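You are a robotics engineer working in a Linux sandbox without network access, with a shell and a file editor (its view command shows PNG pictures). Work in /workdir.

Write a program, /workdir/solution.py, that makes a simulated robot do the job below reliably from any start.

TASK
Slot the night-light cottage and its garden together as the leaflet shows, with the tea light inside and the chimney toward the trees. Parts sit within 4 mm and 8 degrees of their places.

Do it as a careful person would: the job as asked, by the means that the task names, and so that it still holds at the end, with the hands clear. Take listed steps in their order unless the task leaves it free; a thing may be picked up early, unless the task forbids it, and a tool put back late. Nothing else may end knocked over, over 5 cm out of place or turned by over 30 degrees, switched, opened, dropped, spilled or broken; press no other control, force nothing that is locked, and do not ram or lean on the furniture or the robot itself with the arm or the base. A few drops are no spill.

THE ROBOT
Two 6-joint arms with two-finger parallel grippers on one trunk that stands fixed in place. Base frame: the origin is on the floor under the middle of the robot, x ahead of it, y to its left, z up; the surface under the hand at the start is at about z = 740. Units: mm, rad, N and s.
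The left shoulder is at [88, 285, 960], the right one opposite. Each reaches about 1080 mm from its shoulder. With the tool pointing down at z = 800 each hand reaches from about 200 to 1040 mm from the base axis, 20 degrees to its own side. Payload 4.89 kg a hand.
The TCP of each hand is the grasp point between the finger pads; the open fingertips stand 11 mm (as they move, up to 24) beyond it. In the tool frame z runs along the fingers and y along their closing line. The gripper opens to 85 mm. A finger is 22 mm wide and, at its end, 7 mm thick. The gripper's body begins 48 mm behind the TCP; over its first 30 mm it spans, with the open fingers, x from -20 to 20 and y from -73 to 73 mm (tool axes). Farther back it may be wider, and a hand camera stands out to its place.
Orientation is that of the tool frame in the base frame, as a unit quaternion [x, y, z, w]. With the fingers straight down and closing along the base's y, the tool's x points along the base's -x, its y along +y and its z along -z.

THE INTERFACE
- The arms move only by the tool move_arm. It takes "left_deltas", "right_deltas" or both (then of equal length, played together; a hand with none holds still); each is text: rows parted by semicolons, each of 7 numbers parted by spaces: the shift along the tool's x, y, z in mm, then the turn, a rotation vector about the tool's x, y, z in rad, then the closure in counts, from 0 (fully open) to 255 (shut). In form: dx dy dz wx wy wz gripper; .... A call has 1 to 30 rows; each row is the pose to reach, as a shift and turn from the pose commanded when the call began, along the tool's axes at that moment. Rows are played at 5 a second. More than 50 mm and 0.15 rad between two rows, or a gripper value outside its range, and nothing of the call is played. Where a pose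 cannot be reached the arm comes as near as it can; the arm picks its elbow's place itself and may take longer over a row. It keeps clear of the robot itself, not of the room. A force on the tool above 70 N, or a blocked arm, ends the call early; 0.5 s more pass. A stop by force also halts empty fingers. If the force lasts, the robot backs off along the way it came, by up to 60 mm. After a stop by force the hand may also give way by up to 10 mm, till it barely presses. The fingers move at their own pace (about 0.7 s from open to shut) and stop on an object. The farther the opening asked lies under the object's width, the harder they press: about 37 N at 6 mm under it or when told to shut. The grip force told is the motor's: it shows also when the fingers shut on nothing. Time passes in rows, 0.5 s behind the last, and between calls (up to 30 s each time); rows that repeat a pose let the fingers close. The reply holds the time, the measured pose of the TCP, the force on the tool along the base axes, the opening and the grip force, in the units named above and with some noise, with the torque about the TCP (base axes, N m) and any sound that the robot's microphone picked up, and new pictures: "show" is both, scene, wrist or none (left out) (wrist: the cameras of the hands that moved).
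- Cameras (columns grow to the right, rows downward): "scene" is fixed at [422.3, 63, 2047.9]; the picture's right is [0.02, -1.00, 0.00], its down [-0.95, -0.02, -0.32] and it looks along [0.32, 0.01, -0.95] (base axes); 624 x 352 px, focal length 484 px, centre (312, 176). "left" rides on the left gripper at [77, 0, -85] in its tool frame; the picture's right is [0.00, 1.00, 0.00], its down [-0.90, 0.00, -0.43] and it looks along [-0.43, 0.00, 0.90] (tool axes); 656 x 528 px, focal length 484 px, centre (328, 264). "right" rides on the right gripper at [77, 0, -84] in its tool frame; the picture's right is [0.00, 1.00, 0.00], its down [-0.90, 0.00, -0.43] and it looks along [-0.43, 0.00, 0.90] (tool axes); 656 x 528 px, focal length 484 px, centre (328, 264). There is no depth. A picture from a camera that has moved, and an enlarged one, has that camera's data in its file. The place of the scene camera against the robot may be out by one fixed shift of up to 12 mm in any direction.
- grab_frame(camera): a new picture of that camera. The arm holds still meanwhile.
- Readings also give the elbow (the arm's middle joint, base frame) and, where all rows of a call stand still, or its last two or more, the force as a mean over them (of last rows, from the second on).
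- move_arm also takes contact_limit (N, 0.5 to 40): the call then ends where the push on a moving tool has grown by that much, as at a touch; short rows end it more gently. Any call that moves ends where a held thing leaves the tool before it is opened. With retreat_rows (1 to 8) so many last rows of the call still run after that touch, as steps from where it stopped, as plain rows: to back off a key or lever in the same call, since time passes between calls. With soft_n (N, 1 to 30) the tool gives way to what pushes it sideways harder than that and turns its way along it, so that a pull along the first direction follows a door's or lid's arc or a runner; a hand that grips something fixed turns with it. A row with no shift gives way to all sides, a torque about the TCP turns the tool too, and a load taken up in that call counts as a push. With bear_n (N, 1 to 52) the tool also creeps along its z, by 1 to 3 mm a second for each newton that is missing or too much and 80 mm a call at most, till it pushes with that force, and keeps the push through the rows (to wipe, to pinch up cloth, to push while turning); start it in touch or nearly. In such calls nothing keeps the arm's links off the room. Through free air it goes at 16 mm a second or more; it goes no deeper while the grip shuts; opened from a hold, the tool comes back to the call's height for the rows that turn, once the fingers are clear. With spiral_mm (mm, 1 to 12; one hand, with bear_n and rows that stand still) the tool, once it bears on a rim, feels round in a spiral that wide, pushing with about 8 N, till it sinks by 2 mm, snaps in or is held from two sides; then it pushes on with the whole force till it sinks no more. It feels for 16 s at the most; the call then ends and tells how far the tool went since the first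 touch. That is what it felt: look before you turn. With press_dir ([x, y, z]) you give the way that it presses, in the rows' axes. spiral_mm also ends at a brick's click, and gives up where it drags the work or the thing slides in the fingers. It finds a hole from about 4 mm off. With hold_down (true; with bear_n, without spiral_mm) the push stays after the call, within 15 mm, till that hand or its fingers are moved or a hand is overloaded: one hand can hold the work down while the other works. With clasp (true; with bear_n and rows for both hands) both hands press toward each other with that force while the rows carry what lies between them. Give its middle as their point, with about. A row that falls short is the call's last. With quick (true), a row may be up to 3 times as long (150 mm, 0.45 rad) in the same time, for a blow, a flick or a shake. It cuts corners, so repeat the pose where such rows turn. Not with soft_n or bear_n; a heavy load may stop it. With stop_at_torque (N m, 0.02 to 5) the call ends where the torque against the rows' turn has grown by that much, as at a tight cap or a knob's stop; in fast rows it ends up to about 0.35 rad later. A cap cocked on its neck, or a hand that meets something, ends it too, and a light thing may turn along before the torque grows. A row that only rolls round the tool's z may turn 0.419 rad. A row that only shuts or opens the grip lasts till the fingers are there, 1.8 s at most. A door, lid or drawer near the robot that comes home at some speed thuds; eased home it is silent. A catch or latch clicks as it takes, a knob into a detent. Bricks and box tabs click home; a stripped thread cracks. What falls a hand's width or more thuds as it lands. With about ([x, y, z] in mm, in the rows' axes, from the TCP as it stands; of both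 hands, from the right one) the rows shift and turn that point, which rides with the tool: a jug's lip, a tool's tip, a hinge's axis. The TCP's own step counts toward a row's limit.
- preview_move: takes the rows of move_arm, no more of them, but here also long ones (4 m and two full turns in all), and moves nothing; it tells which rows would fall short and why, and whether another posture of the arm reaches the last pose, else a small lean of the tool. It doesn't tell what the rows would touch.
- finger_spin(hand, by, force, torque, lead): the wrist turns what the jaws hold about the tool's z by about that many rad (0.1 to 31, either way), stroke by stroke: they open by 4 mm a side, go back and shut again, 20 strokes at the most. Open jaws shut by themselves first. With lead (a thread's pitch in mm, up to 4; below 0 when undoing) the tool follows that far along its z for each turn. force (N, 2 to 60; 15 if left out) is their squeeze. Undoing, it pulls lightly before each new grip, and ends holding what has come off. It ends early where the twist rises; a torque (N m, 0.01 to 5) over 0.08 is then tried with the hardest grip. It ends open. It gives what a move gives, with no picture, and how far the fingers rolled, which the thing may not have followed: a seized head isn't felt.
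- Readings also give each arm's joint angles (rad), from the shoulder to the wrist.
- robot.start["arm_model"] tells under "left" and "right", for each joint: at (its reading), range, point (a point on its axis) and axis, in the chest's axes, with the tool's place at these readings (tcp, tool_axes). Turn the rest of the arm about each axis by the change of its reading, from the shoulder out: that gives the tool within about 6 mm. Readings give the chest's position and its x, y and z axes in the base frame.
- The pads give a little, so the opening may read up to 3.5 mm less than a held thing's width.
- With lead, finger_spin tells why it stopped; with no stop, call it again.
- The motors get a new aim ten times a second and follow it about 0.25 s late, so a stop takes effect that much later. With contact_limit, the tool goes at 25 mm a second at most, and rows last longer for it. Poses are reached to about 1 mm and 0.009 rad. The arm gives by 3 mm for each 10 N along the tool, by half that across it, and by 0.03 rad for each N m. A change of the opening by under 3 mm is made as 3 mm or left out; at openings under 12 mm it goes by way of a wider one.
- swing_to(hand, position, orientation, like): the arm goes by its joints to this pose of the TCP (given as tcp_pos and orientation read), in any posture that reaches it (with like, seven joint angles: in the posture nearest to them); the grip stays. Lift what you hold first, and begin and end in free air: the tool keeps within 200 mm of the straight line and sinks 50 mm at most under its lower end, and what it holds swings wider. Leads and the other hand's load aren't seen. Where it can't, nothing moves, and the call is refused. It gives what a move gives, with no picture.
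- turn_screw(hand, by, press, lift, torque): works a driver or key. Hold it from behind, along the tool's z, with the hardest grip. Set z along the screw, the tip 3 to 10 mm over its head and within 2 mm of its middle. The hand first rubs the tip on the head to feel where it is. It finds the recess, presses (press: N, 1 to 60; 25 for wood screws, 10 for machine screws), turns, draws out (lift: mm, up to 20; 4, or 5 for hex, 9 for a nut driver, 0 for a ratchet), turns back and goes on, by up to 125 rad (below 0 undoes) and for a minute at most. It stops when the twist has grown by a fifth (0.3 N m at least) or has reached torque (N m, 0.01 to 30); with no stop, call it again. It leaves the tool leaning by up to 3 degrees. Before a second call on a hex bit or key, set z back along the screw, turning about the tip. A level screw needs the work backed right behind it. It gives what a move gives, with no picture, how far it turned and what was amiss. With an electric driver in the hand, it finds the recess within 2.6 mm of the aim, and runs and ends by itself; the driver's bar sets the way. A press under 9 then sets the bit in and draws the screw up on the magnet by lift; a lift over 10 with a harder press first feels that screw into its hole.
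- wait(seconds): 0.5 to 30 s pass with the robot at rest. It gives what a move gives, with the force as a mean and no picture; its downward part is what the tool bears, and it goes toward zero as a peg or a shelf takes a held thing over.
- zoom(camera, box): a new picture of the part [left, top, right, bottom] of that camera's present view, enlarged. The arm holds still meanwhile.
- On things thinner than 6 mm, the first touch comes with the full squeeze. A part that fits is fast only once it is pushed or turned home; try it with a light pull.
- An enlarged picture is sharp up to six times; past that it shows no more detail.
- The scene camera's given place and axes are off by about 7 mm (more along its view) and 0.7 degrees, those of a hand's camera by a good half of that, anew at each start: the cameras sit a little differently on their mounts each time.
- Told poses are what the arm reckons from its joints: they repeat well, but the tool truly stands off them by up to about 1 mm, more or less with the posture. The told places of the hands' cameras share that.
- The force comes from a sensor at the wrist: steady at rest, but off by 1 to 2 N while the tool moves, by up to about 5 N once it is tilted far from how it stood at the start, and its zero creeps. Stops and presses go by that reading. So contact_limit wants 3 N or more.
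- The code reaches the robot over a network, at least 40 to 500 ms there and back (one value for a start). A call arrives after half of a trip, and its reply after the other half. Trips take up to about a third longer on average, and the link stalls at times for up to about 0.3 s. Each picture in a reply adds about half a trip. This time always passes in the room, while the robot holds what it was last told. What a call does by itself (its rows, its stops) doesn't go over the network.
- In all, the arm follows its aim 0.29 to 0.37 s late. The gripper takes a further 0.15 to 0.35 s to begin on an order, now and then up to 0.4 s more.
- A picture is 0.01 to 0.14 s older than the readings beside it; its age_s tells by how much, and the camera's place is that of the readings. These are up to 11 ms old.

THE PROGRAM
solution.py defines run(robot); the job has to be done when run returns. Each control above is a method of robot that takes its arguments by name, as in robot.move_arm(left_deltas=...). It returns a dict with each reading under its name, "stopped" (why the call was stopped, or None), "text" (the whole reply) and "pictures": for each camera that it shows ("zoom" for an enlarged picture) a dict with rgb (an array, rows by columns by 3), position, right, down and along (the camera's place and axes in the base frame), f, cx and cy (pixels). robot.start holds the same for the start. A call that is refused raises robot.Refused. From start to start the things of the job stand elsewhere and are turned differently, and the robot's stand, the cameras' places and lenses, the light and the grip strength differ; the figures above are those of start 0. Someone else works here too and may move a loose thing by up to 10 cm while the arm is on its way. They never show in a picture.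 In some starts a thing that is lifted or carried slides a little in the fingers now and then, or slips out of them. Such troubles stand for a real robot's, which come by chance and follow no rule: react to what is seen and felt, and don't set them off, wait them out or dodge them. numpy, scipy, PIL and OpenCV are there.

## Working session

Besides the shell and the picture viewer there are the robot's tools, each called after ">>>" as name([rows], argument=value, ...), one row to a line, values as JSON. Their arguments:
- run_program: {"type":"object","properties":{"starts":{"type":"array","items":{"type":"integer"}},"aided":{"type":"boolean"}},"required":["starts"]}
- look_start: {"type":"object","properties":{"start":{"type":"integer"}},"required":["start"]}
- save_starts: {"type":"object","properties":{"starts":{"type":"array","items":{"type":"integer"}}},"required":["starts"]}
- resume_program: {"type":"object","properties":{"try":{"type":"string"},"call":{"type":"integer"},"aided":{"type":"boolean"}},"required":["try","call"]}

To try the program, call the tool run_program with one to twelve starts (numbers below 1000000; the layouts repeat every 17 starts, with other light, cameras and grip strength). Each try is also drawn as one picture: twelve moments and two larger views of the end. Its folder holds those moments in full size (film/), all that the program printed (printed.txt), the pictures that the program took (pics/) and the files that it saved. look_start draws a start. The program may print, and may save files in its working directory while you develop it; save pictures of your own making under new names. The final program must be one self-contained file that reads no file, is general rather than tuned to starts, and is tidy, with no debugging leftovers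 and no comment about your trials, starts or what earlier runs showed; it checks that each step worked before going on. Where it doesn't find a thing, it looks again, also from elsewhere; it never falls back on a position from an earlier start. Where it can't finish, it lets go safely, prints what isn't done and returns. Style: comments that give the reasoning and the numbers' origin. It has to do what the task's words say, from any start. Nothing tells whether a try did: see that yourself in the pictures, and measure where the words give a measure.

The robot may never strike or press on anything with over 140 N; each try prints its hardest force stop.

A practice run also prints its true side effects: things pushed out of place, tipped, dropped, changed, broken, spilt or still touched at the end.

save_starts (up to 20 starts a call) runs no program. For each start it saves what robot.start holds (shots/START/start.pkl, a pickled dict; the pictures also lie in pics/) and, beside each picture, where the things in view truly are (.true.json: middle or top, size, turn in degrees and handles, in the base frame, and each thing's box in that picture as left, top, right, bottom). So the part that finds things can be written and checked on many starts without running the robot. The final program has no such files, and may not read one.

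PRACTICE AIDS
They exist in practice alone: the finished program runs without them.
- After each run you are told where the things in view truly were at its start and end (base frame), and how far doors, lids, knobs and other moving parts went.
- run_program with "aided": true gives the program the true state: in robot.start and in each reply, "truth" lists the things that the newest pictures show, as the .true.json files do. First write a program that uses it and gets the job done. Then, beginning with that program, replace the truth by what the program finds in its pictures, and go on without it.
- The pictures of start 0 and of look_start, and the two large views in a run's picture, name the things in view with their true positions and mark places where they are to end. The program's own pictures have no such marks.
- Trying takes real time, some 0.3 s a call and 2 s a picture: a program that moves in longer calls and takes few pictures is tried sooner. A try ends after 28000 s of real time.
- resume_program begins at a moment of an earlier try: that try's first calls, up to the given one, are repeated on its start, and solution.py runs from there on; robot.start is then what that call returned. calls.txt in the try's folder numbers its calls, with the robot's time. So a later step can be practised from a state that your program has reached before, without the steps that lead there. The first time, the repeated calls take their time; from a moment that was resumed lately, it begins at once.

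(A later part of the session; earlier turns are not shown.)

View /workdir/dev/a.png

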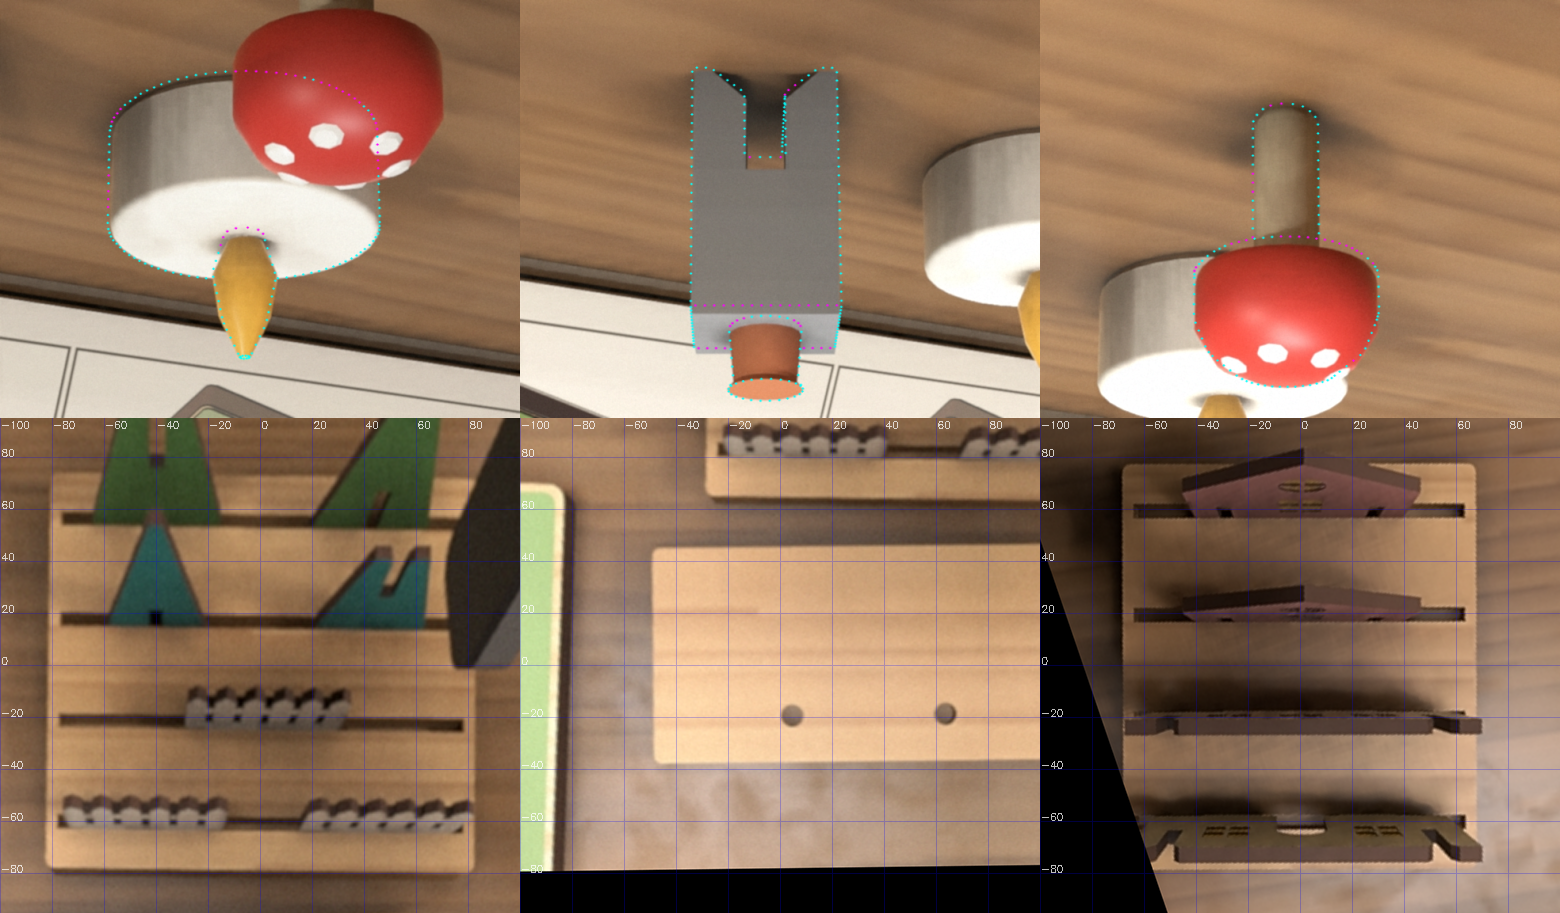

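```bash
cd /workdir; ls -la . dev dev/src; cat dev/src/a_head.py
```

```text
.:
total 40
drwxr-xr-x  7 agent agent 4096 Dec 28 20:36 .
drwxr-xr-x 22 root  root  4096 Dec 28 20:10 ..
drwxr-xr-x  3 agent agent 4096 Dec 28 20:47 dev
drwxr-xr-x  2 agent agent 4096 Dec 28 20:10 pics
drwxr-xr-x  9 agent agent 4096 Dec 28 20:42 runs
drwxr-xr-x 19 agent agent 4096 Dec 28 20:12 shots
-rw-r--r--  1 agent agent 4152 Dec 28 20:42 solution.py
drwxr-xr-x  3 agent agent 4096 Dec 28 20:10 start0

dev:
total 14252
drwxr-xr-x 3 agent agent    4096 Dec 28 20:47 .
drwxr-xr-x 7 agent agent    4096 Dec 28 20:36 ..
-rw-r--r-- 1 agent agent 1471628 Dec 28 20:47 a.png
-rw-r--r-- 1 agent agent  753906 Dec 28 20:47 b.png
-rw-r--r-- 1 agent agent  717082 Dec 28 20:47 c.png
-rw-r--r-- 1 agent agent    1765 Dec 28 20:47 dv.py
-rw-r--r-- 1 agent agent     457 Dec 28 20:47 fix5.pkl
-rw-r--r-- 1 agent agent    2653 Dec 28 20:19 lib0.py
-rw-r--r-- 1 agent agent 2262187 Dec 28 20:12 m0.png
-rw-r--r-- 1 agent agent 2285502 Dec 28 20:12 m1.png
-rw-r--r-- 1 agent agent 2007287 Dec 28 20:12 m2.png
-rw-r--r-- 1 agent agent     633 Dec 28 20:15 mm.py
-rw-r--r-- 1 agent agent     595 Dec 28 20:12 mont.py
-rw-r--r-- 1 agent agent  815575 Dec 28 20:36 p_door.png
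-rw-r--r-- 1 agent agent  330234 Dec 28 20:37 p_fence.png
-rw-r--r-- 1 agent agent  835562 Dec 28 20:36 p_gable.png
-rw-r--r-- 1 agent agent  821070 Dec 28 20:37 p_gcrown.png
-rw-r--r-- 1 agent agent  877870 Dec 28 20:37 p_roof.png
-rw-r--r-- 1 agent agent  591301 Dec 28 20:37 p_tcrown.png
-rw-r--r-- 1 agent agent  274174 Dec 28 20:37 p_toad.png
-rw-r--r-- 1 agent agent  470054 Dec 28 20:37 p_tstem.png
-rw-r--r-- 1 agent agent    1785 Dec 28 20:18 reach.py
-rw-r--r-- 1 agent agent     967 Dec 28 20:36 rect.py
drwxr-xr-x 2 agent agent    4096 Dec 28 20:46 src
-rw-r--r-- 1 agent agent     804 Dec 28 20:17 t1.py
-rw-r--r-- 1 agent agent    1717 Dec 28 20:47 t2.py

dev/src:
total 44
drwxr-xr-x 2 agent agent  4096 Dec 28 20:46 .
drwxr-xr-x 3 agent agent  4096 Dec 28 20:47 ..
-rw-r--r-- 1 agent agent  2428 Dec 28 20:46 a_head.py
-rw-r--r-- 1 agent agent 14886 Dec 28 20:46 b_shapes.py
-rw-r--r-- 1 agent agent 13576 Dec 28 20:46 c_vision.py
"""Slots the night-light cottage and its garden together, in the order of the leaflet.

The kit is known by its shapes. Every thing is found by fitting its shape to the hand cameras'
pictures, and is looked at again before it is gripped, while it is held and after it is let go.
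Lengths are in mm; a pose is a 4 x 4 matrix in the robot's base frame.
"""
import copy
import functools
import itertools

import cv2
import numpy as np
from scipy.spatial import cKDTree
from scipy.spatial.transform import Rotation

X, Y, Z = np.eye(3)
HANDS = ('left', 'right')
OTHER = {'left': 'right', 'right': 'left'}


class Trouble(Exception):
    """A step did not work out; the caller looks again and tries anew."""


# ---------------------------------------------------------------- poses

def pose(p=(0, 0, 0), R=None):
    T = np.eye(4)
    T[:3, 3] = p
    if R is not None:
        T[:3, :3] = R
    return T


def shift(x=0.0, y=0.0, z=0.0):
    return pose((x, y, z))


def turn(axis, degrees):
    return pose(R=cv2.Rodrigues(np.radians(degrees) * np.asarray(axis, float))[0])


def twist(xi):
    """The pose of a shift xi[:3] and a rotation vector xi[3:]."""
    return pose(xi[:3], cv2.Rodrigues(np.array(xi[3:], float))[0])


def untwist(T):
    return np.r_[T[:3, 3], Rotation.from_matrix(T[:3, :3]).as_rotvec()]


def inv(T):
    return pose(-T[:3, :3].T @ T[:3, 3], T[:3, :3].T)


def apply(T, points):
    return np.asarray(points, float) @ T[:3, :3].T + T[:3, 3]


def moved(T, by):
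    """T shifted along the base axes."""
    return pose(T[:3, 3] + by, T[:3, :3])


def unit(v):
    v = np.asarray(v, float)
    return v / np.maximum(np.linalg.norm(v, axis=-1, keepdims=True), 1e-9)


def angle(a, b):
    return np.degrees(np.arccos(np.clip(unit(a) @ unit(b), -1, 1)))


def gap(A, B):
    """Distance (mm) and angle (degrees) between two poses."""
    xi = untwist(inv(A) @ B)
    return np.linalg.norm(xi[:3]), np.degrees(np.linalg.norm(xi[3:]))


def yaw_of(T):
    return np.degrees(np.arctan2(T[1, 0], T[0, 0]))


def tool_pose(p, along, closing):
    """The tool at p, its fingers pointing 'along' and closing as nearly as can be along 'closing'."""
    z = unit(along)
    x = unit(np.cross(closing, z))
    return pose(p, np.c_[x, np.cross(z, x), z])


def between(A, B, share):
    """The pose part of the way from A to B: a straight shift and an even turn."""
    return A @ twist(untwist(inv(A) @ B) * share)
```

```bash
cd /workdir; cat dev/src/b_shapes.py
```

```text
# ---------------------------------------------------------------- shapes

MATERIALS = ['unknown', 'hand', 'pad', 'lawn', 'ply', 'cut', 'cream', 'pane', 'pink', 'tile', 'green', 'teal',
             'picket', 'stone', 'pot', 'cap', 'stalk', 'wax', 'flame', 'rack', 'paper']
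MATERIAL = {name: i for i, name in enumerate(MATERIALS)}
STANDING = pose(R=np.c_[X, Z, -Y])     # an outline's (x, y) become a standing plate's (x, z)
END_ON = pose(R=np.c_[Y, Z, X])        # an outline's (x, y) become the (y, z) of a cross section


def loop_area(loop):
    """The vector normal to a flat loop whose length is the loop's area."""
    return np.cross(loop, np.roll(loop, -1, 0)).sum(0) / 2


def wound(outline, sense=1):
    """The outline running anticlockwise, or for sense -1 clockwise."""
    flat = np.c_[np.asarray(outline, float), np.zeros(len(outline))]
    return flat if loop_area(flat)[2] * sense > 0 else flat[::-1]


def mirrored(half):
    """A whole outline from the points of its right half."""
    return list(half) + [(-x, y) for x, y in half[::-1] if x > 0]


def rectangle(x, y, half_x, half_y, radius=0):
    arc = np.radians([0, 30, 60, 90] if radius else [0])
    return [(x + sx * (half_x - radius) + radius * np.cos(a + k * np.pi / 2),
             y + sy * (half_y - radius) + radius * np.sin(a + k * np.pi / 2))
            for k, (sx, sy) in enumerate([(1, 1), (-1, 1), (-1, -1), (1, -1)]) for a in arc]


def circle(x, y, radius, corners=20):
    return [(x + radius * np.cos(a), y + radius * np.sin(a)) for a in np.arange(corners) * 2 * np.pi / corners]


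class Shape:
    """Flat faces with a material each; the cameras are matched to the edges between them."""

    def __init__(self):
        self.faces, self.materials, self.painted = [], [], []

    def face(self, loops, material, painted=False):
        self.faces.append([np.asarray(loop, float) for loop in loops])
        self.materials.append(MATERIAL[material])
        self.painted.append(painted)

    def paint(self, outline, height, material, frame=np.eye(4), holes=(), sense=1):
        """A patch of colour on a face."""
        loops = [wound(outline, sense)] + [wound(hole, -sense) for hole in holes]
        self.face([apply(frame, loop + [0, 0, height]) for loop in loops], material, True)
        return self

    def prism(self, outline, low, high, face, rim, frame=np.eye(4), holes=()):
        loops = [wound(outline)] + [wound(hole, -1) for hole in holes]
        top = [apply(frame, loop + [0, 0, high]) for loop in loops]
        bottom = [apply(frame, loop + [0, 0, low]) for loop in loops]
        self.face(top, face)
        self.face([loop[::-1] for loop in bottom], face)
        for t, b in zip(top, bottom):
            for i in range(len(t)):
                self.face([[b[i - 1], b[i], t[i], t[i - 1]]], rim)
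        return self

    def lathe(self, profile, material, corners=20):
        """A round body from its (radius, height) points, bottom first."""
        rings = [np.c_[circle(0, 0, r, corners), np.full(corners, h)] for r, h in profile]
        self.face([rings[0][::-1]], material)
        self.face([rings[-1]], material)
        for b, t in zip(rings, rings[1:]):
            for i in range(corners):
                self.face([[b[i - 1], b[i], t[i], t[i - 1]]], material)
        return self

    def done(self):
        self.materials, self.painted = np.array(self.materials), np.array(self.painted)
        self.normals = unit([loop_area(loops[0]) for loops in self.faces])
        self.anchors = np.array([loops[0].mean(0) for loops in self.faces])
        self.corners = np.vstack([loop for loops in self.faces for loop in loops])
        ends = np.cumsum([0] + [len(loop) for loops in self.faces for loop in loops])
        spans = iter(zip(ends, ends[1:]))
        self.spans = [[next(spans) for _ in loops] for loops in self.faces]
        self.low, self.high = self.corners.min(0), self.corners.max(0)
        self.middle = (self.low + self.high) / 2
        self.radius = np.linalg.norm(self.corners - self.middle, axis=1).max()
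        return self

    def edges(self):
        """Points along all edges: place, direction, the faces on both sides, and the length each stands for."""
        shared = {}
        for i, loops in enumerate(self.faces):
            for loop in loops:
                for a, b in zip(loop, np.roll(loop, -1, 0)):
                    key = frozenset((tuple(np.round(a, 2)), tuple(np.round(b, 2))))
                    shared.setdefault(key, [a, b]).append(i)
        spacing, rows = np.clip(self.radius / 20, 1.2, 4), []
        for a, b, *sides in shared.values():
            length = np.linalg.norm(b - a)
            n = max(1, round(length / spacing))
            rows += [np.r_[a + (b - a) * (k + 0.5) / n, unit(b - a), sides[0], sides[-1], length / n] for k in range(n)]
        rows = np.array(rows)
        return rows[:, :3], rows[:, 3:6], rows[:, 6].astype(int), rows[:, 7].astype(int), rows[:, 8]

    def skin(self):
        """Points strewn over all faces, with the face that each lies on."""
        spacing, points, owners = np.clip(self.radius / 12, 2, 5), [], []
        for i, loops in enumerate(self.faces):
            frame = tool_pose(self.anchors[i], self.normals[i], loops[0][1] - loops[0][0])
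            flat = [apply(inv(frame), loop)[:, :2].astype(np.float32) for loop in loops]
            low, size = flat[0].min(0), np.ptp(flat[0], axis=0)
            counts = np.maximum(1, np.round(size / spacing)).astype(int)
            for cell in itertools.product(*map(range, counts)):
                p = tuple(map(float, low + (np.array(cell) + 0.5) / counts * size))
                inside = [cv2.pointPolygonTest(loop, p, False) > 0 for loop in flat]
                if inside[0] and not any(inside[1:]):
                    points.append(apply(frame, p + (0,)))
                    owners.append(i)
        return np.array(points), np.array(owners)

    def cloud(self):
        """Points that stand for the whole body where it must not be hit."""
        points = np.vstack([self.corners, self.edges[0], self.skin[0]])
        return points[np.unique(np.round(points / 2), axis=0, return_index=True)[1]]


# The kit, measured in enlarged pictures against its catalogue sizes. All plates are 5 thick and
# stand in their own (x, z) plane, lowest edge at z = 0. Tabs are 10.5 long, slots 5.4 wide.
PLY = 5.0
TAB = 10.5
BASE_TOP = 16.0
RECESS_DEPTH = 6.0
COTTAGE = (-45.0, 26.0)                  # the cottage's middle on the base; x runs toward the trees
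GABLE_X = 44.0                           # the gables stand this far from that middle
WALL_Y = 28.0                            # and the walls this far
TREES = {'teal': (76.0, -20.0), 'green': (74.0, 38.0)}
FENCES = [(-86.0, -64.0), (-4.0, -64.0), (76.0, -64.0)]
TOADSTOOLS = [(-102.0, -36.0), (26.0, -34.0)]
ROOF_RISE = 44.1                         # the eaves' lower edge over the base
NOTCH_X = 26.0                           # the chimney's notch in the ridge
RACK_TOP, RACK_FLOOR = 15.0, 4.5


def plate(outline, material, holes=(), panes=()):
    shape = Shape().prism(outline, -PLY / 2, PLY / 2, material, 'cut', STANDING, holes)
    for x, z in panes:
        for dx, dz, side in itertools.product((-4.6, 4.6), (-5.0, 5.0), (1, -1)):
            shape.paint(rectangle(x + dx, z + dz, 3.4, 4.0), side * 2.55, 'pane', STANDING, sense=side)
    return shape.done()


def tab(x, half):
    """A tab's points from left to right, with its chamfers."""
    return [(x - half, TAB), (x - half, 1.8), (x - half + 1.8, 0), (x + half - 1.8, 0), (x + half, 1.8), (x + half, TAB)]


def wall_shape(foot, panes):
    upper = [(56, TAB), (56, 66.5), (48.9, 66.5), (46.7, 63.3), (46.7, 38.5), (41.3, 38.5), (41.3, 63.3), (39.1, 66.5)]
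    return plate(mirrored(foot + upper), 'cream', panes=[(x, 41.6) for x in panes])


def gable_shape():
    half = [(23, 0), (25.3, 3.4), (25.3, 28), (30.7, 28), (30.7, 3.4), (33, 0), (40, 0), (40, 49.4), (0, 83)]
    return plate(mirrored(half), 'pink', panes=[(0, 28.5)])


def stem_shape(material, half_width, height, half_top):
    top, floor = TAB + height, TAB + height / 2
    return plate(mirrored(tab(0, 11)[3:] + [(half_width, TAB), (half_width, TAB + 2.7), (half_top, top), (5.2, top),
                                            (3.2, top - 3), (3.2, floor)]), material)


def crown_shape(material, half_width, height, slot):
    half = [(3.2, slot), (3.2, 3), (5.2, 0), (half_width, 0), (half_width, 2.7), (1.9, height)]
    return plate(mirrored(half), material)


def fence_shape():
    half = tab(0, 20)[3:] + [(30, TAB)]
    for x in (26.3, 15.78, 5.26):
        half += [(x + 3.7, 32.7), (x, 36.5), (x - 3.7, 32.7), (x - 3.7, 28.7)] + [(x - 6.82, 28.7)] * (x > 6)
    return plate(mirrored(half), 'picket', [rectangle(10.52 * k, 20.5, 1.56, 4) for k in range(-2, 3)])


def roof_shape():
    shape = Shape().prism(mirrored([(0, 38.9), (46.3, 0), (49, 0), (49, 4.3), (0, 45.4)]), -62, 62, 'tile', 'tile', END_ON)
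    a, b = NOTCH_X - 9.3, NOTCH_X + 9.3
    ridge = [(-53, 43.3), (53, 43.3), (53, 61), (b + 1.2, 61), (b, 59), (b, 54.7), (a, 54.7), (a, 59), (a - 1.2, 61), (-53, 61)]
    shape.prism(ridge, -PLY / 2, PLY / 2, 'tile', 'cut', STANDING)
    for x in (-38, 38):
        shape.prism([(-15.5, 25.9), (15.5, 25.9), (0, 38.9)], x - 2.5, x + 2.5, 'rack', 'cut', END_ON)
    return shape.done()


def chimney_shape():
    fork = mirrored([(2.8, 13.5), (2.8, 3.8), (7.5, 0), (10, 0), (10, 35)])
    shape = Shape().prism(fork, -9, 9, 'stone', 'stone', END_ON)
    return shape.lathe([(5, 35), (4.4, 42.5), (5.2, 44)], 'pot', 12).done()


def light_shape():
    shape = Shape().lathe([(18.2, 0), (19, 0.8), (19, 15.2), (18.2, 16)], 'wax', 28)
    return shape.lathe([(2.8, 16), (4.5, 22), (3, 29), (0.7, 34)], 'flame', 10).done()


def toadstool_shape():
    shape = Shape().lathe([(3.2, 0), (4, 1), (4, 20)], 'stalk', 14)
    return shape.lathe([(10, 20), (11, 21), (11, 26), (9.4, 30), (6, 33), (2, 34)], 'cap').done()


def base_shape():
    x, y = COTTAGE
    slots = [(x, y + WALL_Y, 30.2), (x - 26, y - WALL_Y, 11.2), (x + 26, y - WALL_Y, 11.2)]
    garden = [(*p, 11.2) for p in TREES.values()] + [(*p, 20.2) for p in FENCES]
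    holes = [rectangle(*slot, 2.7) for slot in slots + garden] + [circle(*p, 4.2, 12) for p in TOADSTOOLS]
    shape = Shape().prism(rectangle(0, 0, 122, 80, 6), 0, BASE_TOP, 'ply', 'cut', holes=holes + [circle(x, y, 19.5, 28)])
    shape.paint(circle(x, y, 19.5, 28), BASE_TOP - RECESS_DEPTH, 'ply')
    bare = [(-53, -77), (-53, -5.2), (-92, -5.2), (-92, 57.2), (2, 57.2), (2, -5.2), (-37, -5.2), (-37, -77)]
    lawn = rectangle(0, 0, 119, 77, 4)
    spared = [rectangle(u, v, half + 0.7, 3.4) for u, v, half in garden] + [circle(*p, 4.9, 12) for p in TOADSTOOLS]
    return shape.paint(lawn[:12] + bare + lawn[12:], BASE_TOP + 0.02, 'lawn', holes=spared).done()


def rack_shape(half_x, half_slot):
    slots = [rectangle(0, y, half_slot, 3) for y in (-60, -20, 20, 60)]
    return Shape().prism(rectangle(0, 0, half_x, 80, 4), 0, RACK_TOP, 'rack', 'rack', holes=slots).done()


def tray_shape():
    holes = [circle(x, -22, 4.5, 12) for x in (-30, 30)]
    return Shape().prism(rectangle(0, 0, 85, 42, 3), 0, 15, 'rack', 'rack', holes=holes).done()


ARCH = [(9 * np.cos(a), 37.5 + 9 * np.sin(a)) for a in np.radians([90, 67, 45, 22, 0])]
SHAPES = {
    'base': base_shape(), 'wall rack': rack_shape(68, 61), 'tree rack': rack_shape(85, 79), 'tray': tray_shape(),
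    'tea light': light_shape(), 'roof': roof_shape(), 'chimney': chimney_shape(), 'toadstool': toadstool_shape(),
    'door wall': wall_shape([(0, 46.5)] + ARCH[1:] + [(9, TAB)] + tab(26, 11), (-26, 26)),
    'window wall': wall_shape(tab(0, 30)[3:], (-25, 0, 25)), 'gable': gable_shape(), 'fence': fence_shape(),
    'teal stem': stem_shape('teal', 21, 44, 9.2), 'green stem': stem_shape('green', 25, 62, 9.4),
    'teal crown': crown_shape('teal', 21, 70, 22.6), 'green crown': crown_shape('green', 25, 90, 31.6),
}


class Thing:
    """A shape at a pose."""

    def __init__(self, kind, T, shape=None):
        self.kind, self.T, self.shape = kind, T, shape or SHAPES[kind]

    @property
    def middle(self):
        return apply(self.T, self.shape.middle)

    @property
    def cloud(self):
        return apply(self.T, self.shape.cloud)


# ---------------------------------------------------------------- the gripper's shape

def fingertip(opening):
    """How far the fingertips stand beyond the TCP: they swing on 57 mm links."""
    return np.sqrt(57.15 ** 2 - (opening / 2 - 4.9) ** 2) - 32.6


@functools.lru_cache(maxsize=None)
def gripper_boxes(opening):
    """The gripper as boxes (pose, half sizes) in the tool frame; the two pads come first, the camera last."""
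    a, t = opening / 2, fingertip(opening)
    swing = np.arcsin((a - 4.9) / 57.15) - np.radians(33.7)
    knuckle = (30.6 + 31.8 * np.cos(swing), -83.1 - 31.8 * np.sin(swing))
    # Each link: its two ends in (y, z), half its thickness and half its width along x.
    links = [((a + 3.25, t), (a + 3.25, t - 37.5), 3.25, 11), ((a + 10.3, t - 7), (a + 10.3, t - 40), 4, 8),
             ((a + 1, t - 46), (a + 31, t - 50), 7.5, 14), ((a + 25.7, t - 51), knuckle, 8, 14),
             ((a + 7.8, t - 40), (12.7, -76.6), 6.5, 19.5), ((30.6, -83.1), knuckle, 9, 9)]
    boxes = []
    for (p, q, thick, wide), side in itertools.product(links, (1, -1)):
        p, q = np.array([0, side * p[0], p[1]]), np.array([0, side * q[0], q[1]])
        boxes.append((tool_pose((p + q) / 2, q - p, np.cross(q - p, X)), (wide, thick, np.linalg.norm(q - p) / 2)))
    # Palm (two boxes), body, wrist, the box opposite the camera, the camera's bracket, the camera.
    for x, z, half in [(0, -59, (20, 32, 11)), (0, -82, (24, 43, 13)), (0, -126, (38, 38, 34)), (0, -225, (45, 45, 65)),
                       (-42, -101, (14, 16, 20)), (50, -114, (20, 7, 14)), (77, -101, (19, 15, 19))]:
        boxes.append((shift(x, 0, z), half))
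    return np.array([box[0] for box in boxes]), np.array([box[1] for box in boxes], float)


@functools.lru_cache(maxsize=None)
def gripper_shape(opening, own_view):
    """The gripper as a camera sees it; its own camera sees only fingers and palm."""
    shape = Shape()
    frames, halves = gripper_boxes(opening)
    for frame, half in list(zip(frames, halves))[2:14 if own_view else None]:
        shape.prism(rectangle(0, 0, half[0] + 1, half[1] + 1), -half[2] - 1, half[2] + 1, 'hand', 'hand', frame)
    t = fingertip(opening)
    pad = [(11, t - 37.5), (-11, t - 37.5)] + rectangle(0, t - 10, 11, 10, 5)[7::-1]
    for side in (1, -1):
        ends = sorted((side * opening / 2, side * (opening / 2 + 6.5)))
        shape.prism(pad, *ends, 'pad', 'pad', STANDING)
    return shape.done()
```

```bash
cd /workdir; cat dev/src/c_vision.py; cat dev/dv.py; cat dev/lib0.py
```

```text
# ---------------------------------------------------------------- pictures

class View:
    """One picture with its camera. 'fix' corrects the told pose of the camera."""

    def __init__(self, picture, fix=np.eye(4), cast=np.zeros(3)):
        axes = np.c_[picture['right'], picture['down'], picture['along']]
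        self.told = pose(picture['position'], Rotation.from_matrix(axes).as_matrix())
        self.T = self.told @ fix
        self.f, self.centre = picture['f'], np.array([picture['cx'], picture['cy']])
        self.rgb, self.cast = np.asarray(picture['rgb']), cast
        self.hands = []                  # the grippers as they stood, for they hide things

    @property
    def size(self):
        return np.array(self.rgb.shape[1::-1])

    def project(self, points):
        """Pixel places (0 at the picture's rim) and depths."""
        p = (np.asarray(points) - self.T[:3, 3]) @ self.T[:3, :3]
        return p[..., :2] / np.maximum(p[..., 2:], 1) * self.f + self.centre, p[..., 2]

    def ray(self, pixel):
        d = (np.asarray(pixel, float) - self.centre) / self.f
        return unit(np.concatenate([d, np.ones_like(d[..., :1])], -1) @ self.T[:3, :3].T)

    def on_level(self, pixel, z):
        d = self.ray(pixel)
        return self.T[:3, 3] + d * (z - self.T[2, 3]) / np.minimum(d[..., 2:], -0.05)

    def inside(self, pixels, rim=0):
        return np.all((pixels > rim) & (pixels < self.size - rim), axis=-1)

    def logs(self):
        """Logarithms of the colours, in which shade is a mere offset; 10 counts keep grain in the dark down."""
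        return np.log(cv2.GaussianBlur(self.rgb.astype(np.float32), (0, 0), 0.8) + 10)


def sample(image, pixels):
    """The image's values at pixel places of shape (n, m, 2)."""
    return cv2.remap(image, (pixels - 0.5).astype(np.float32), None, cv2.INTER_LINEAR, borderMode=cv2.BORDER_REPLICATE)


def clip_near(loop):
    """The part of a loop (camera frame) that lies in front of the camera."""
    kept = []
    for a, b in zip(loop, np.roll(loop, -1, 0)):
        if a[2] >= 5:
            kept.append(a)
        if (a[2] >= 5) != (b[2] >= 5):
            kept.append(a + (b - a) * (5 - a[2]) / (b[2] - a[2]))
    return np.array(kept).reshape(-1, 3)


class Drawing:
    """What a view should show: for each pixel the thing, its face, its material and 1 / depth."""

    def __init__(self, view, things):
        self.things = list(things) + view.hands
        width, height = view.size
        self.nearness = np.zeros((height, width), np.float32)
        code = np.zeros((height, width), np.int32)
        owners, faces, materials = [-1], [-1], [0]
        xs, ys = [((np.arange(n) + 0.5 - c) / view.f).astype(np.float32) for n, c in zip(view.size, view.centre)]
        for number, thing in enumerate(self.things):
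            shape, T = thing.shape, inv(view.T) @ thing.T
            corners, normals = apply(T, shape.corners), shape.normals @ T[:3, :3].T
            pixels = corners[:, :2] / np.maximum(corners[:, 2:], 5) * view.f + view.centre - 0.5
            cut = corners[:, 2].min() < 5
            if corners[:, 2].max() < 5 or not cut and (np.any(pixels.max(0) < 0) or np.any(pixels.min(0) > view.size)):
                continue
            fixed = np.round(np.clip(pixels, -2e4, 2e4) * 16).astype(np.int32)
            offsets = np.sum(normals * apply(T, shape.anchors), axis=1)
            for i in np.flatnonzero(offsets < -1e-3):
                loops = [fixed[a:b] for a, b in shape.spans[i]]
                if cut:
                    loops = [clip_near(corners[a:b]) for a, b in shape.spans[i]]
                    if len(loops[0]) < 3:
                        continue
                    loops = [np.clip(p[:, :2] / p[:, 2:] * view.f + view.centre - 0.5, -2e4, 2e4) for p in loops if len(p)]
                    loops = [np.round(p * 16).astype(np.int32) for p in loops]
                x, y, w, h = cv2.boundingRect(loops[0])
                x0, y0 = max(x >> 4, 0), max(y >> 4, 0)
                x1, y1 = min((x + w >> 4) + 2, width), min((y + h >> 4) + 2, height)
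                if x0 >= x1 or y0 >= y1:
                    continue
                mask = np.zeros((y1 - y0, x1 - x0), np.uint8)
                cv2.fillPoly(mask, [p - (x0 * 16, y0 * 16) for p in loops], 1, shift=4)
                a, b, c = (normals[i] / offsets[i]).astype(np.float32)
                near = a * xs[x0:x1] + (b * ys[y0:y1, None] + c)
                # Beyond its rim, the plane of a face seen edge-on would run far toward the camera.
                first, last = shape.spans[i][0]
                np.minimum(near, 1 / max(corners[first:last, 2].min(), 5), out=near)
                wins = (mask > 0) & (near > self.nearness[y0:y1, x0:x1])
                self.nearness[y0:y1, x0:x1][wins] = near[wins]
                code[y0:y1, x0:x1][wins] = len(owners)
                owners.append(number)
                faces.append(i)
                materials.append(shape.materials[i])
        self.code, self.owners, self.faces, self.materials = code, np.array(owners), np.array(faces), np.array(materials)

    def at(self, pixels):
        """Face codes and depths at pixel places."""
        x = np.clip(pixels[..., 0].astype(int), 0, self.code.shape[1] - 1)
        y = np.clip(pixels[..., 1].astype(int), 0, self.code.shape[0] - 1)
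        return self.code[y, x], 1 / np.maximum(self.nearness[y, x], 1e-6)


class Outline:
    """The points of a thing's edges that a view should show, and where the picture has them."""
    SIDE = 5                             # pixels on each side of an edge whose colours are compared

    def __init__(self, view, drawing, thing):
        self.view, self.thing, shape = view, thing, thing.shape
        points, tangents, left, right, lengths = shape.edges
        eye = apply(inv(thing.T), view.T[:3, 3])
        front = np.sum(shape.normals * (eye - shape.anchors), axis=1) > 0
        smooth = np.sum(shape.normals[left] * shape.normals[right], axis=1) > np.cos(np.radians(50))
        smooth &= (shape.materials[left] == shape.materials[right]) & (left != right)
        keep = np.flatnonzero((front[left] | front[right]) & ~(smooth & front[left] & front[right]))
        pixels, depths = view.project(apply(thing.T, points[keep]))
        step = view.project(apply(thing.T, points[keep] + 0.1 * tangents[keep]))[0] - pixels
        normals = unit(step[:, ::-1] * [-1, 1])
        codes, behind = drawing.at(pixels[:, None] + np.arange(-self.SIDE, self.SIDE + 1)[:, None] * normals[:, None])
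        owners, faces = drawing.owners[codes], drawing.faces[codes]
        own = owners == drawing.things.index(thing)
        close = slice(self.SIDE - 2, self.SIDE + 3)
        adjoins = own & ((faces == left[keep, None]) | (faces == right[keep, None]))
        adjoins |= own & smooth[keep, None] & (np.abs(behind - depths[:, None]) < 6)
        hidden = (behind < depths[:, None] - 4) & ~own
        materials = drawing.materials[codes]
        seen = (adjoins[:, close].any(1) & ~hidden[:, close].any(1) & (codes[:, self.SIDE - 2] != codes[:, self.SIDE + 2])
                & ~(materials == MATERIAL['hand']).any(1) & view.inside(pixels, 4) & (depths > 20))
        self.points, self.normals, self.materials = points[keep][seen], normals[seen], materials[seen]
        self.pixels, self.scale = pixels[seen], view.f / depths[seen]
        # An edge seen end-on, or a short one, counts for less.
        self.lengths = (lengths[keep] * np.linalg.norm(step, axis=1) * 10 * depths / view.f)[seen]

    def search(self, reach):
        """Finds each edge within 'reach' mm across itself: where the colour steps, between the expected colours."""
        if not len(self.points):
            self.found, self.quality = self.pixels, np.zeros(0)
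            return self
        radius = np.clip(reach * self.scale, 2, 40)
        most, side = int(np.ceil(radius.max())) + 1, self.SIDE
        offsets = np.arange(-most - side, most + side + 1)
        line = self.pixels[:, None] + offsets[:, None] * self.normals[:, None]
        along = self.normals[:, None, ::-1] * [-1, 1]
        logs = sum(sample(self.view.logs, line + k * along) for k in (-1.2, 0, 1.2)) / 3
        # The place of an edge is taken in plain counts: logarithms would pull it toward the dark side.
        plain = np.exp(logs)
        slope = np.linalg.norm(plain[:, side + 1:1 - side] - plain[:, side - 1:-side - 1], axis=2)
        contrast = np.linalg.norm(logs[:, side + 2:2 - side] - logs[:, side - 2:-side - 2], axis=2)
        costs = colour_costs(logs - self.view.cast)
        rows, shifts = np.arange(len(logs))[:, None], np.arange(2 * most + 1)
        misfit = sum(costs[rows, shifts + k, self.materials[:, k, None]] for k in range(2 * side + 1) if abs(k - side) > 1)
        misfit = misfit / (2 * side - 2)
        peak = np.zeros(slope.shape, bool)
        peak[:, 1:-1] = (slope[:, 1:-1] >= slope[:, :-2]) & (slope[:, 1:-1] > slope[:, 2:])
        away = np.abs(shifts - most) / radius[:, None]
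        merit = np.where(peak & (away <= 1), np.minimum(contrast / 0.35, 1) - misfit - 0.25 * away ** 2, -9)
        best, rows = np.clip(merit.argmax(1), 1, 2 * most - 1), rows[:, 0]
        a, b, c = slope[rows, best - 1], slope[rows, best], slope[rows, best + 1]
        fine = np.clip((a - c) / np.minimum(2 * (a - 2 * b + c), -1e-6), -0.5, 0.5)
        self.found = self.pixels + (best - most + fine)[:, None] * self.normals
        self.quality = np.where(merit[rows, best] > -8, np.clip((contrast[rows, best] - 0.05) / 0.2, 0, 1)
                                * np.clip(1.6 - 1.6 * misfit[rows, best], 0.05, 1), 0)
        return self

    def errors(self):
        """How far each edge point is off (mm), its place, and the error's gradient by that place."""
        world = apply(self.thing.T, self.points)
        pixels, depths = self.view.project(world)
        slant = np.sum(self.normals * (pixels - self.view.centre), axis=1) / self.view.f
        gradient = np.c_[self.normals, -slant] @ self.view.T[:3, :3].T
        return np.sum((pixels - self.found) * self.normals, axis=1) * depths / self.view.f, world, gradient

    def support(self):
        """The length of edge (mm) that the picture bears out, and the length that it should show."""
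        near = np.abs(self.errors()[0]) < 0.5 + 1 / self.scale
        return np.array([np.sum(self.lengths * near * self.quality), np.sum(self.lengths)])


class Freedom:
    """A small unknown motion shared by some things or views, each with the frame that it is told in."""

    def __init__(self, members, mm, degrees):
        self.members = {id(body): (body, frame) for body, frame in members}
        self.spread = np.maximum(np.r_[np.ones(3) * mm, np.radians(np.ones(3) * degrees)], 1e-7)
        self.value = np.zeros(6)

    def move(self, xi):
        self.value += xi
        for key, (body, frame) in self.members.items():
            body.T = frame @ twist(xi) @ inv(frame) @ body.T
            self.members[key] = body, frame @ twist(xi)


def sliding(things, mm=10, degrees=10, rise=0.0):
    """The freedom of things that lie on a level surface and move as one."""
    return Freedom([(thing, pose(things[0].middle)) for thing in things], (mm, mm, rise), (0, 0, degrees))


def floating(thing, mm=10, degrees=10):
    return Freedom([(thing, thing.T @ pose(thing.shape.middle))], mm, degrees)


def fit(views, scene, targets, freedoms, reaches=(4, 2, 0.8)):
    """Moves the freedoms until the targets' edges lie on the pictures' edges.

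    Returns for each target the share of its edges that the pictures bear out, and their length.
    """
    for reach in reaches:
        outlines = []
        for view in views:
            drawing = Drawing(view, scene)
            outlines += [Outline(view, drawing, thing).search(reach) for thing in targets if thing in drawing.things]
        for tolerance in reach * np.array([1, 0.6, 0.4, 0.3]) if freedoms else ():
            H = np.diag(np.concatenate([freedom.spread ** -2.0 for freedom in freedoms]))
            g = H @ np.concatenate([freedom.value for freedom in freedoms])
            for outline in outlines:
                errors, world, gradient = outline.errors()
                J = np.zeros((len(errors), len(g)))
                for (k, freedom), (body, sign) in itertools.product(enumerate(freedoms), [(outline.thing, 1), (outline.view, -1)]):
                    if id(body) in freedom.members:
                        frame = freedom.members[id(body)][1]
                        J[:, 6 * k:6 * k + 3] += sign * gradient @ frame[:3, :3]
                        J[:, 6 * k + 3:6 * k + 6] += sign * np.cross(world - frame[:3, 3], gradient) @ frame[:3, :3]
                # Each 3 mm of edge is good to about half a pixel, and the shapes to 0.2 mm.
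                noise = np.hypot(0.2, 0.5 / outline.scale)
                weights = outline.quality * outline.lengths / 3 / noise ** 2
                weights = weights / (1 + (errors / np.maximum(tolerance, noise)) ** 2) ** 2
                H += J.T @ (J * weights[:, None])
                g += J.T @ (errors * weights)
            covariance = np.linalg.inv(H)
            for k, freedom in enumerate(freedoms):
                freedom.move(-covariance[6 * k:6 * k + 6] @ g)
                freedom.doubt = np.sqrt(np.diag(covariance)[6 * k:6 * k + 6])
    sums = [sum((o.support() for o in outlines if o.thing is thing), np.zeros(2)) for thing in targets]
    return [(good / max(total, 1e-6), total) for good, total in sums]

import sys,glob,pickle,json,time,numpy as np
from PIL import Image
np.set_printoptions(precision=2,suppress=True,linewidth=200)
for f in sorted(glob.glob('/workdir/dev/src/*.py')): exec(compile(open(f).read(),f,'exec'),globals())
def load(f): return pickle.load(open(f,'rb'))
def toolT(rd,h): return pose(rd[h+'_tcp_pos'],Rotation.from_quat(rd[h+'_orientation']).as_matrix())
def overlay(view,scene,targets=None,k=1,box=None):
    d=Drawing(view,scene); im=cv2.resize(view.rgb,None,fx=k,fy=k,interpolation=cv2.INTER_CUBIC)
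    for t in (targets or d.things):
        if t not in d.things: continue
        o=Outline(view,d,t).search(1.0); e=o.errors()[0]
        for p,q,ee,sc in zip(o.pixels,o.quality,e,o.scale):
            cv2.circle(im,tuple(int(round((v*k-.5)*16)) for v in p),14,(0,255,255) if q>.4 and abs(ee)<.5+1/sc else (255,0,255),-1,cv2.LINE_AA,4)
    if box is not None: im=im[int(box[1]*k):int(box[3]*k),int(box[0]*k):int(box[2]*k)]
    return im
def sheet(ims,cols,W,out='/workdir/dev/a.png'):
    ims=[cv2.resize(i,(W,int(i.shape[0]*W/i.shape[1])),interpolation=cv2.INTER_AREA) for i in ims]; H=max(i.shape[0] for i in ims)
    M=np.zeros((H*((len(ims)+cols-1)//cols),W*cols,3),'u1')
    for k,i in enumerate(ims): M[k//cols*H:k//cols*H+i.shape[0],k%cols*W:k%cols*W+W]=i
    Image.fromarray(M).save(out)
_a=np.radians(25.5); NM=np.array([[0,1,0],[-np.cos(_a),0,-np.sin(_a)],[-np.sin(_a),0,np.cos(_a)]]).T
def nocolour():
    globals()['colour_costs']=lambda l:np.zeros(l.shape[:-1]+(len(MATERIALS),),'f4')
def mkview(f,h,fix=np.eye(4)):
    p,rd,_=load(f); v=View(p,fix); v.tool=pose(rd[h+'_tcp_pos'],v.told[:3,:3]@NM.T)
    v.hands=[Thing('hand',v.tool,gripper_shape(round(rd[h+'_opening'],1),True))]; return v
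D6=np.array([1,1,1,57.3,57.3,57.3])
import numpy as np, pickle
from scipy.spatial.transform import Rotation as Rot
def down(yaw=0.0, pitch=0.0):
    R0=np.diag([-1.,1,-1])
    return Rot.from_euler('z',yaw,degrees=True).as_matrix()@Rot.from_euler('y',pitch,degrees=True).as_matrix()@R0
class Bot:
    def __init__(s,robot):
        s.r=robot; s.last=robot.start; s.g={'left':0,'right':0}; s.n=0
    def pose(s,h):
        return np.array(s.last[h+'_tcp_pos'],float), Rot.from_quat(s.last[h+'_orientation']).as_matrix()
    def go(s,h,p,R,g=None,step=40,**kw):
        p0,R0=s.pose(h)
        if g is not None: s.g[h]=g
        d=R0.T@(np.array(p,float)-p0); w=Rot.from_matrix(R0.T@R).as_rotvec()
        n=int(max(1,np.ceil(np.linalg.norm(d)/step),np.ceil(np.linalg.norm(w)/0.14)))
        rows=[list(d*k/n)+list(w*k/n)+[s.g[h]] for k in range(1,n+1)]
        rows+= [rows[-1]]*1
        t=';'.join(' '.join('%.4f'%v for v in r[:6])+' %d'%r[6] for r in rows)
        s.last=s.r.move_arm(**{h+'_deltas':t},**kw)
        return s.last
    def save(s,name,pic,extra=None):
        from PIL import Image
        Image.fromarray(pic['rgb']).save(name+'.png')
        pickle.dump((pic,{k:v for k,v in s.last.items() if k!='pictures'},extra),open(name+'.pkl','wb'))
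    def grab(s,cam,name):
        r=s.r.grab_frame(camera=cam); s.save(name,r['pictures'][cam],r.get('truth')); return r['pictures'][cam]
    def zoom(s,cam,box,name):
        r=s.r.zoom(camera=cam,box=[int(b) for b in box]); s.save(name,r['pictures']['zoom'],r.get('truth')); return r['pictures']['zoom']
def proj(pic,P):
    d=np.array(P,float)-pic['position']
    z=d@pic['along']
    return np.array([pic['cx']+pic['f']*(d@pic['right'])/z, pic['cy']+pic['f']*(d@pic['down'])/z]),z
def zoomat(b,h,P,size,name):
    pic=b.r.grab_frame(camera=h)['pictures'][h]
    (u,v),z=proj(pic,P); w=min(327,size*pic['f']/z/2); hh=w*528/656
    u=np.clip(u,w,656-w); v=np.clip(v,hh,528-hh)
    return b.zoom(h,[u-w,v-hh,u+w,v+hh],name)
def look(b,h,P,dist,yaw,pitch,off=0.2):
    R=down(yaw,pitch)
    al=R@np.array([-0.43,0,0.9]); dn=R@np.array([-0.9,0,-0.43])
    d=al-off*dn; d/=np.linalg.norm(d)
    cam=np.array(P)-d*dist
    r=b.go(h,cam-R@np.array([77,0,-85.]),R)
    l=[l for l in r['text'].split('\n') if 'reach' in l]
    if l: print(l)
def rep(r,h,tag=''):
    print(tag,r['time_s'],r[h+'_tcp_pos'],r[h+'_orientation'],'F',r[h+'_wrist_force'],'op',r[h+'_opening'],r[h+'_grip_force'],r['stopped'],[l for l in r['text'].split('\n') if not any(l.startswith(k) for k in ('left_','right_','chest','time_s','left joints','right joints'))])
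def thing(robot,name,k=0):
    return [t for t in robot.start['truth'] if name in t['name']][k]
```

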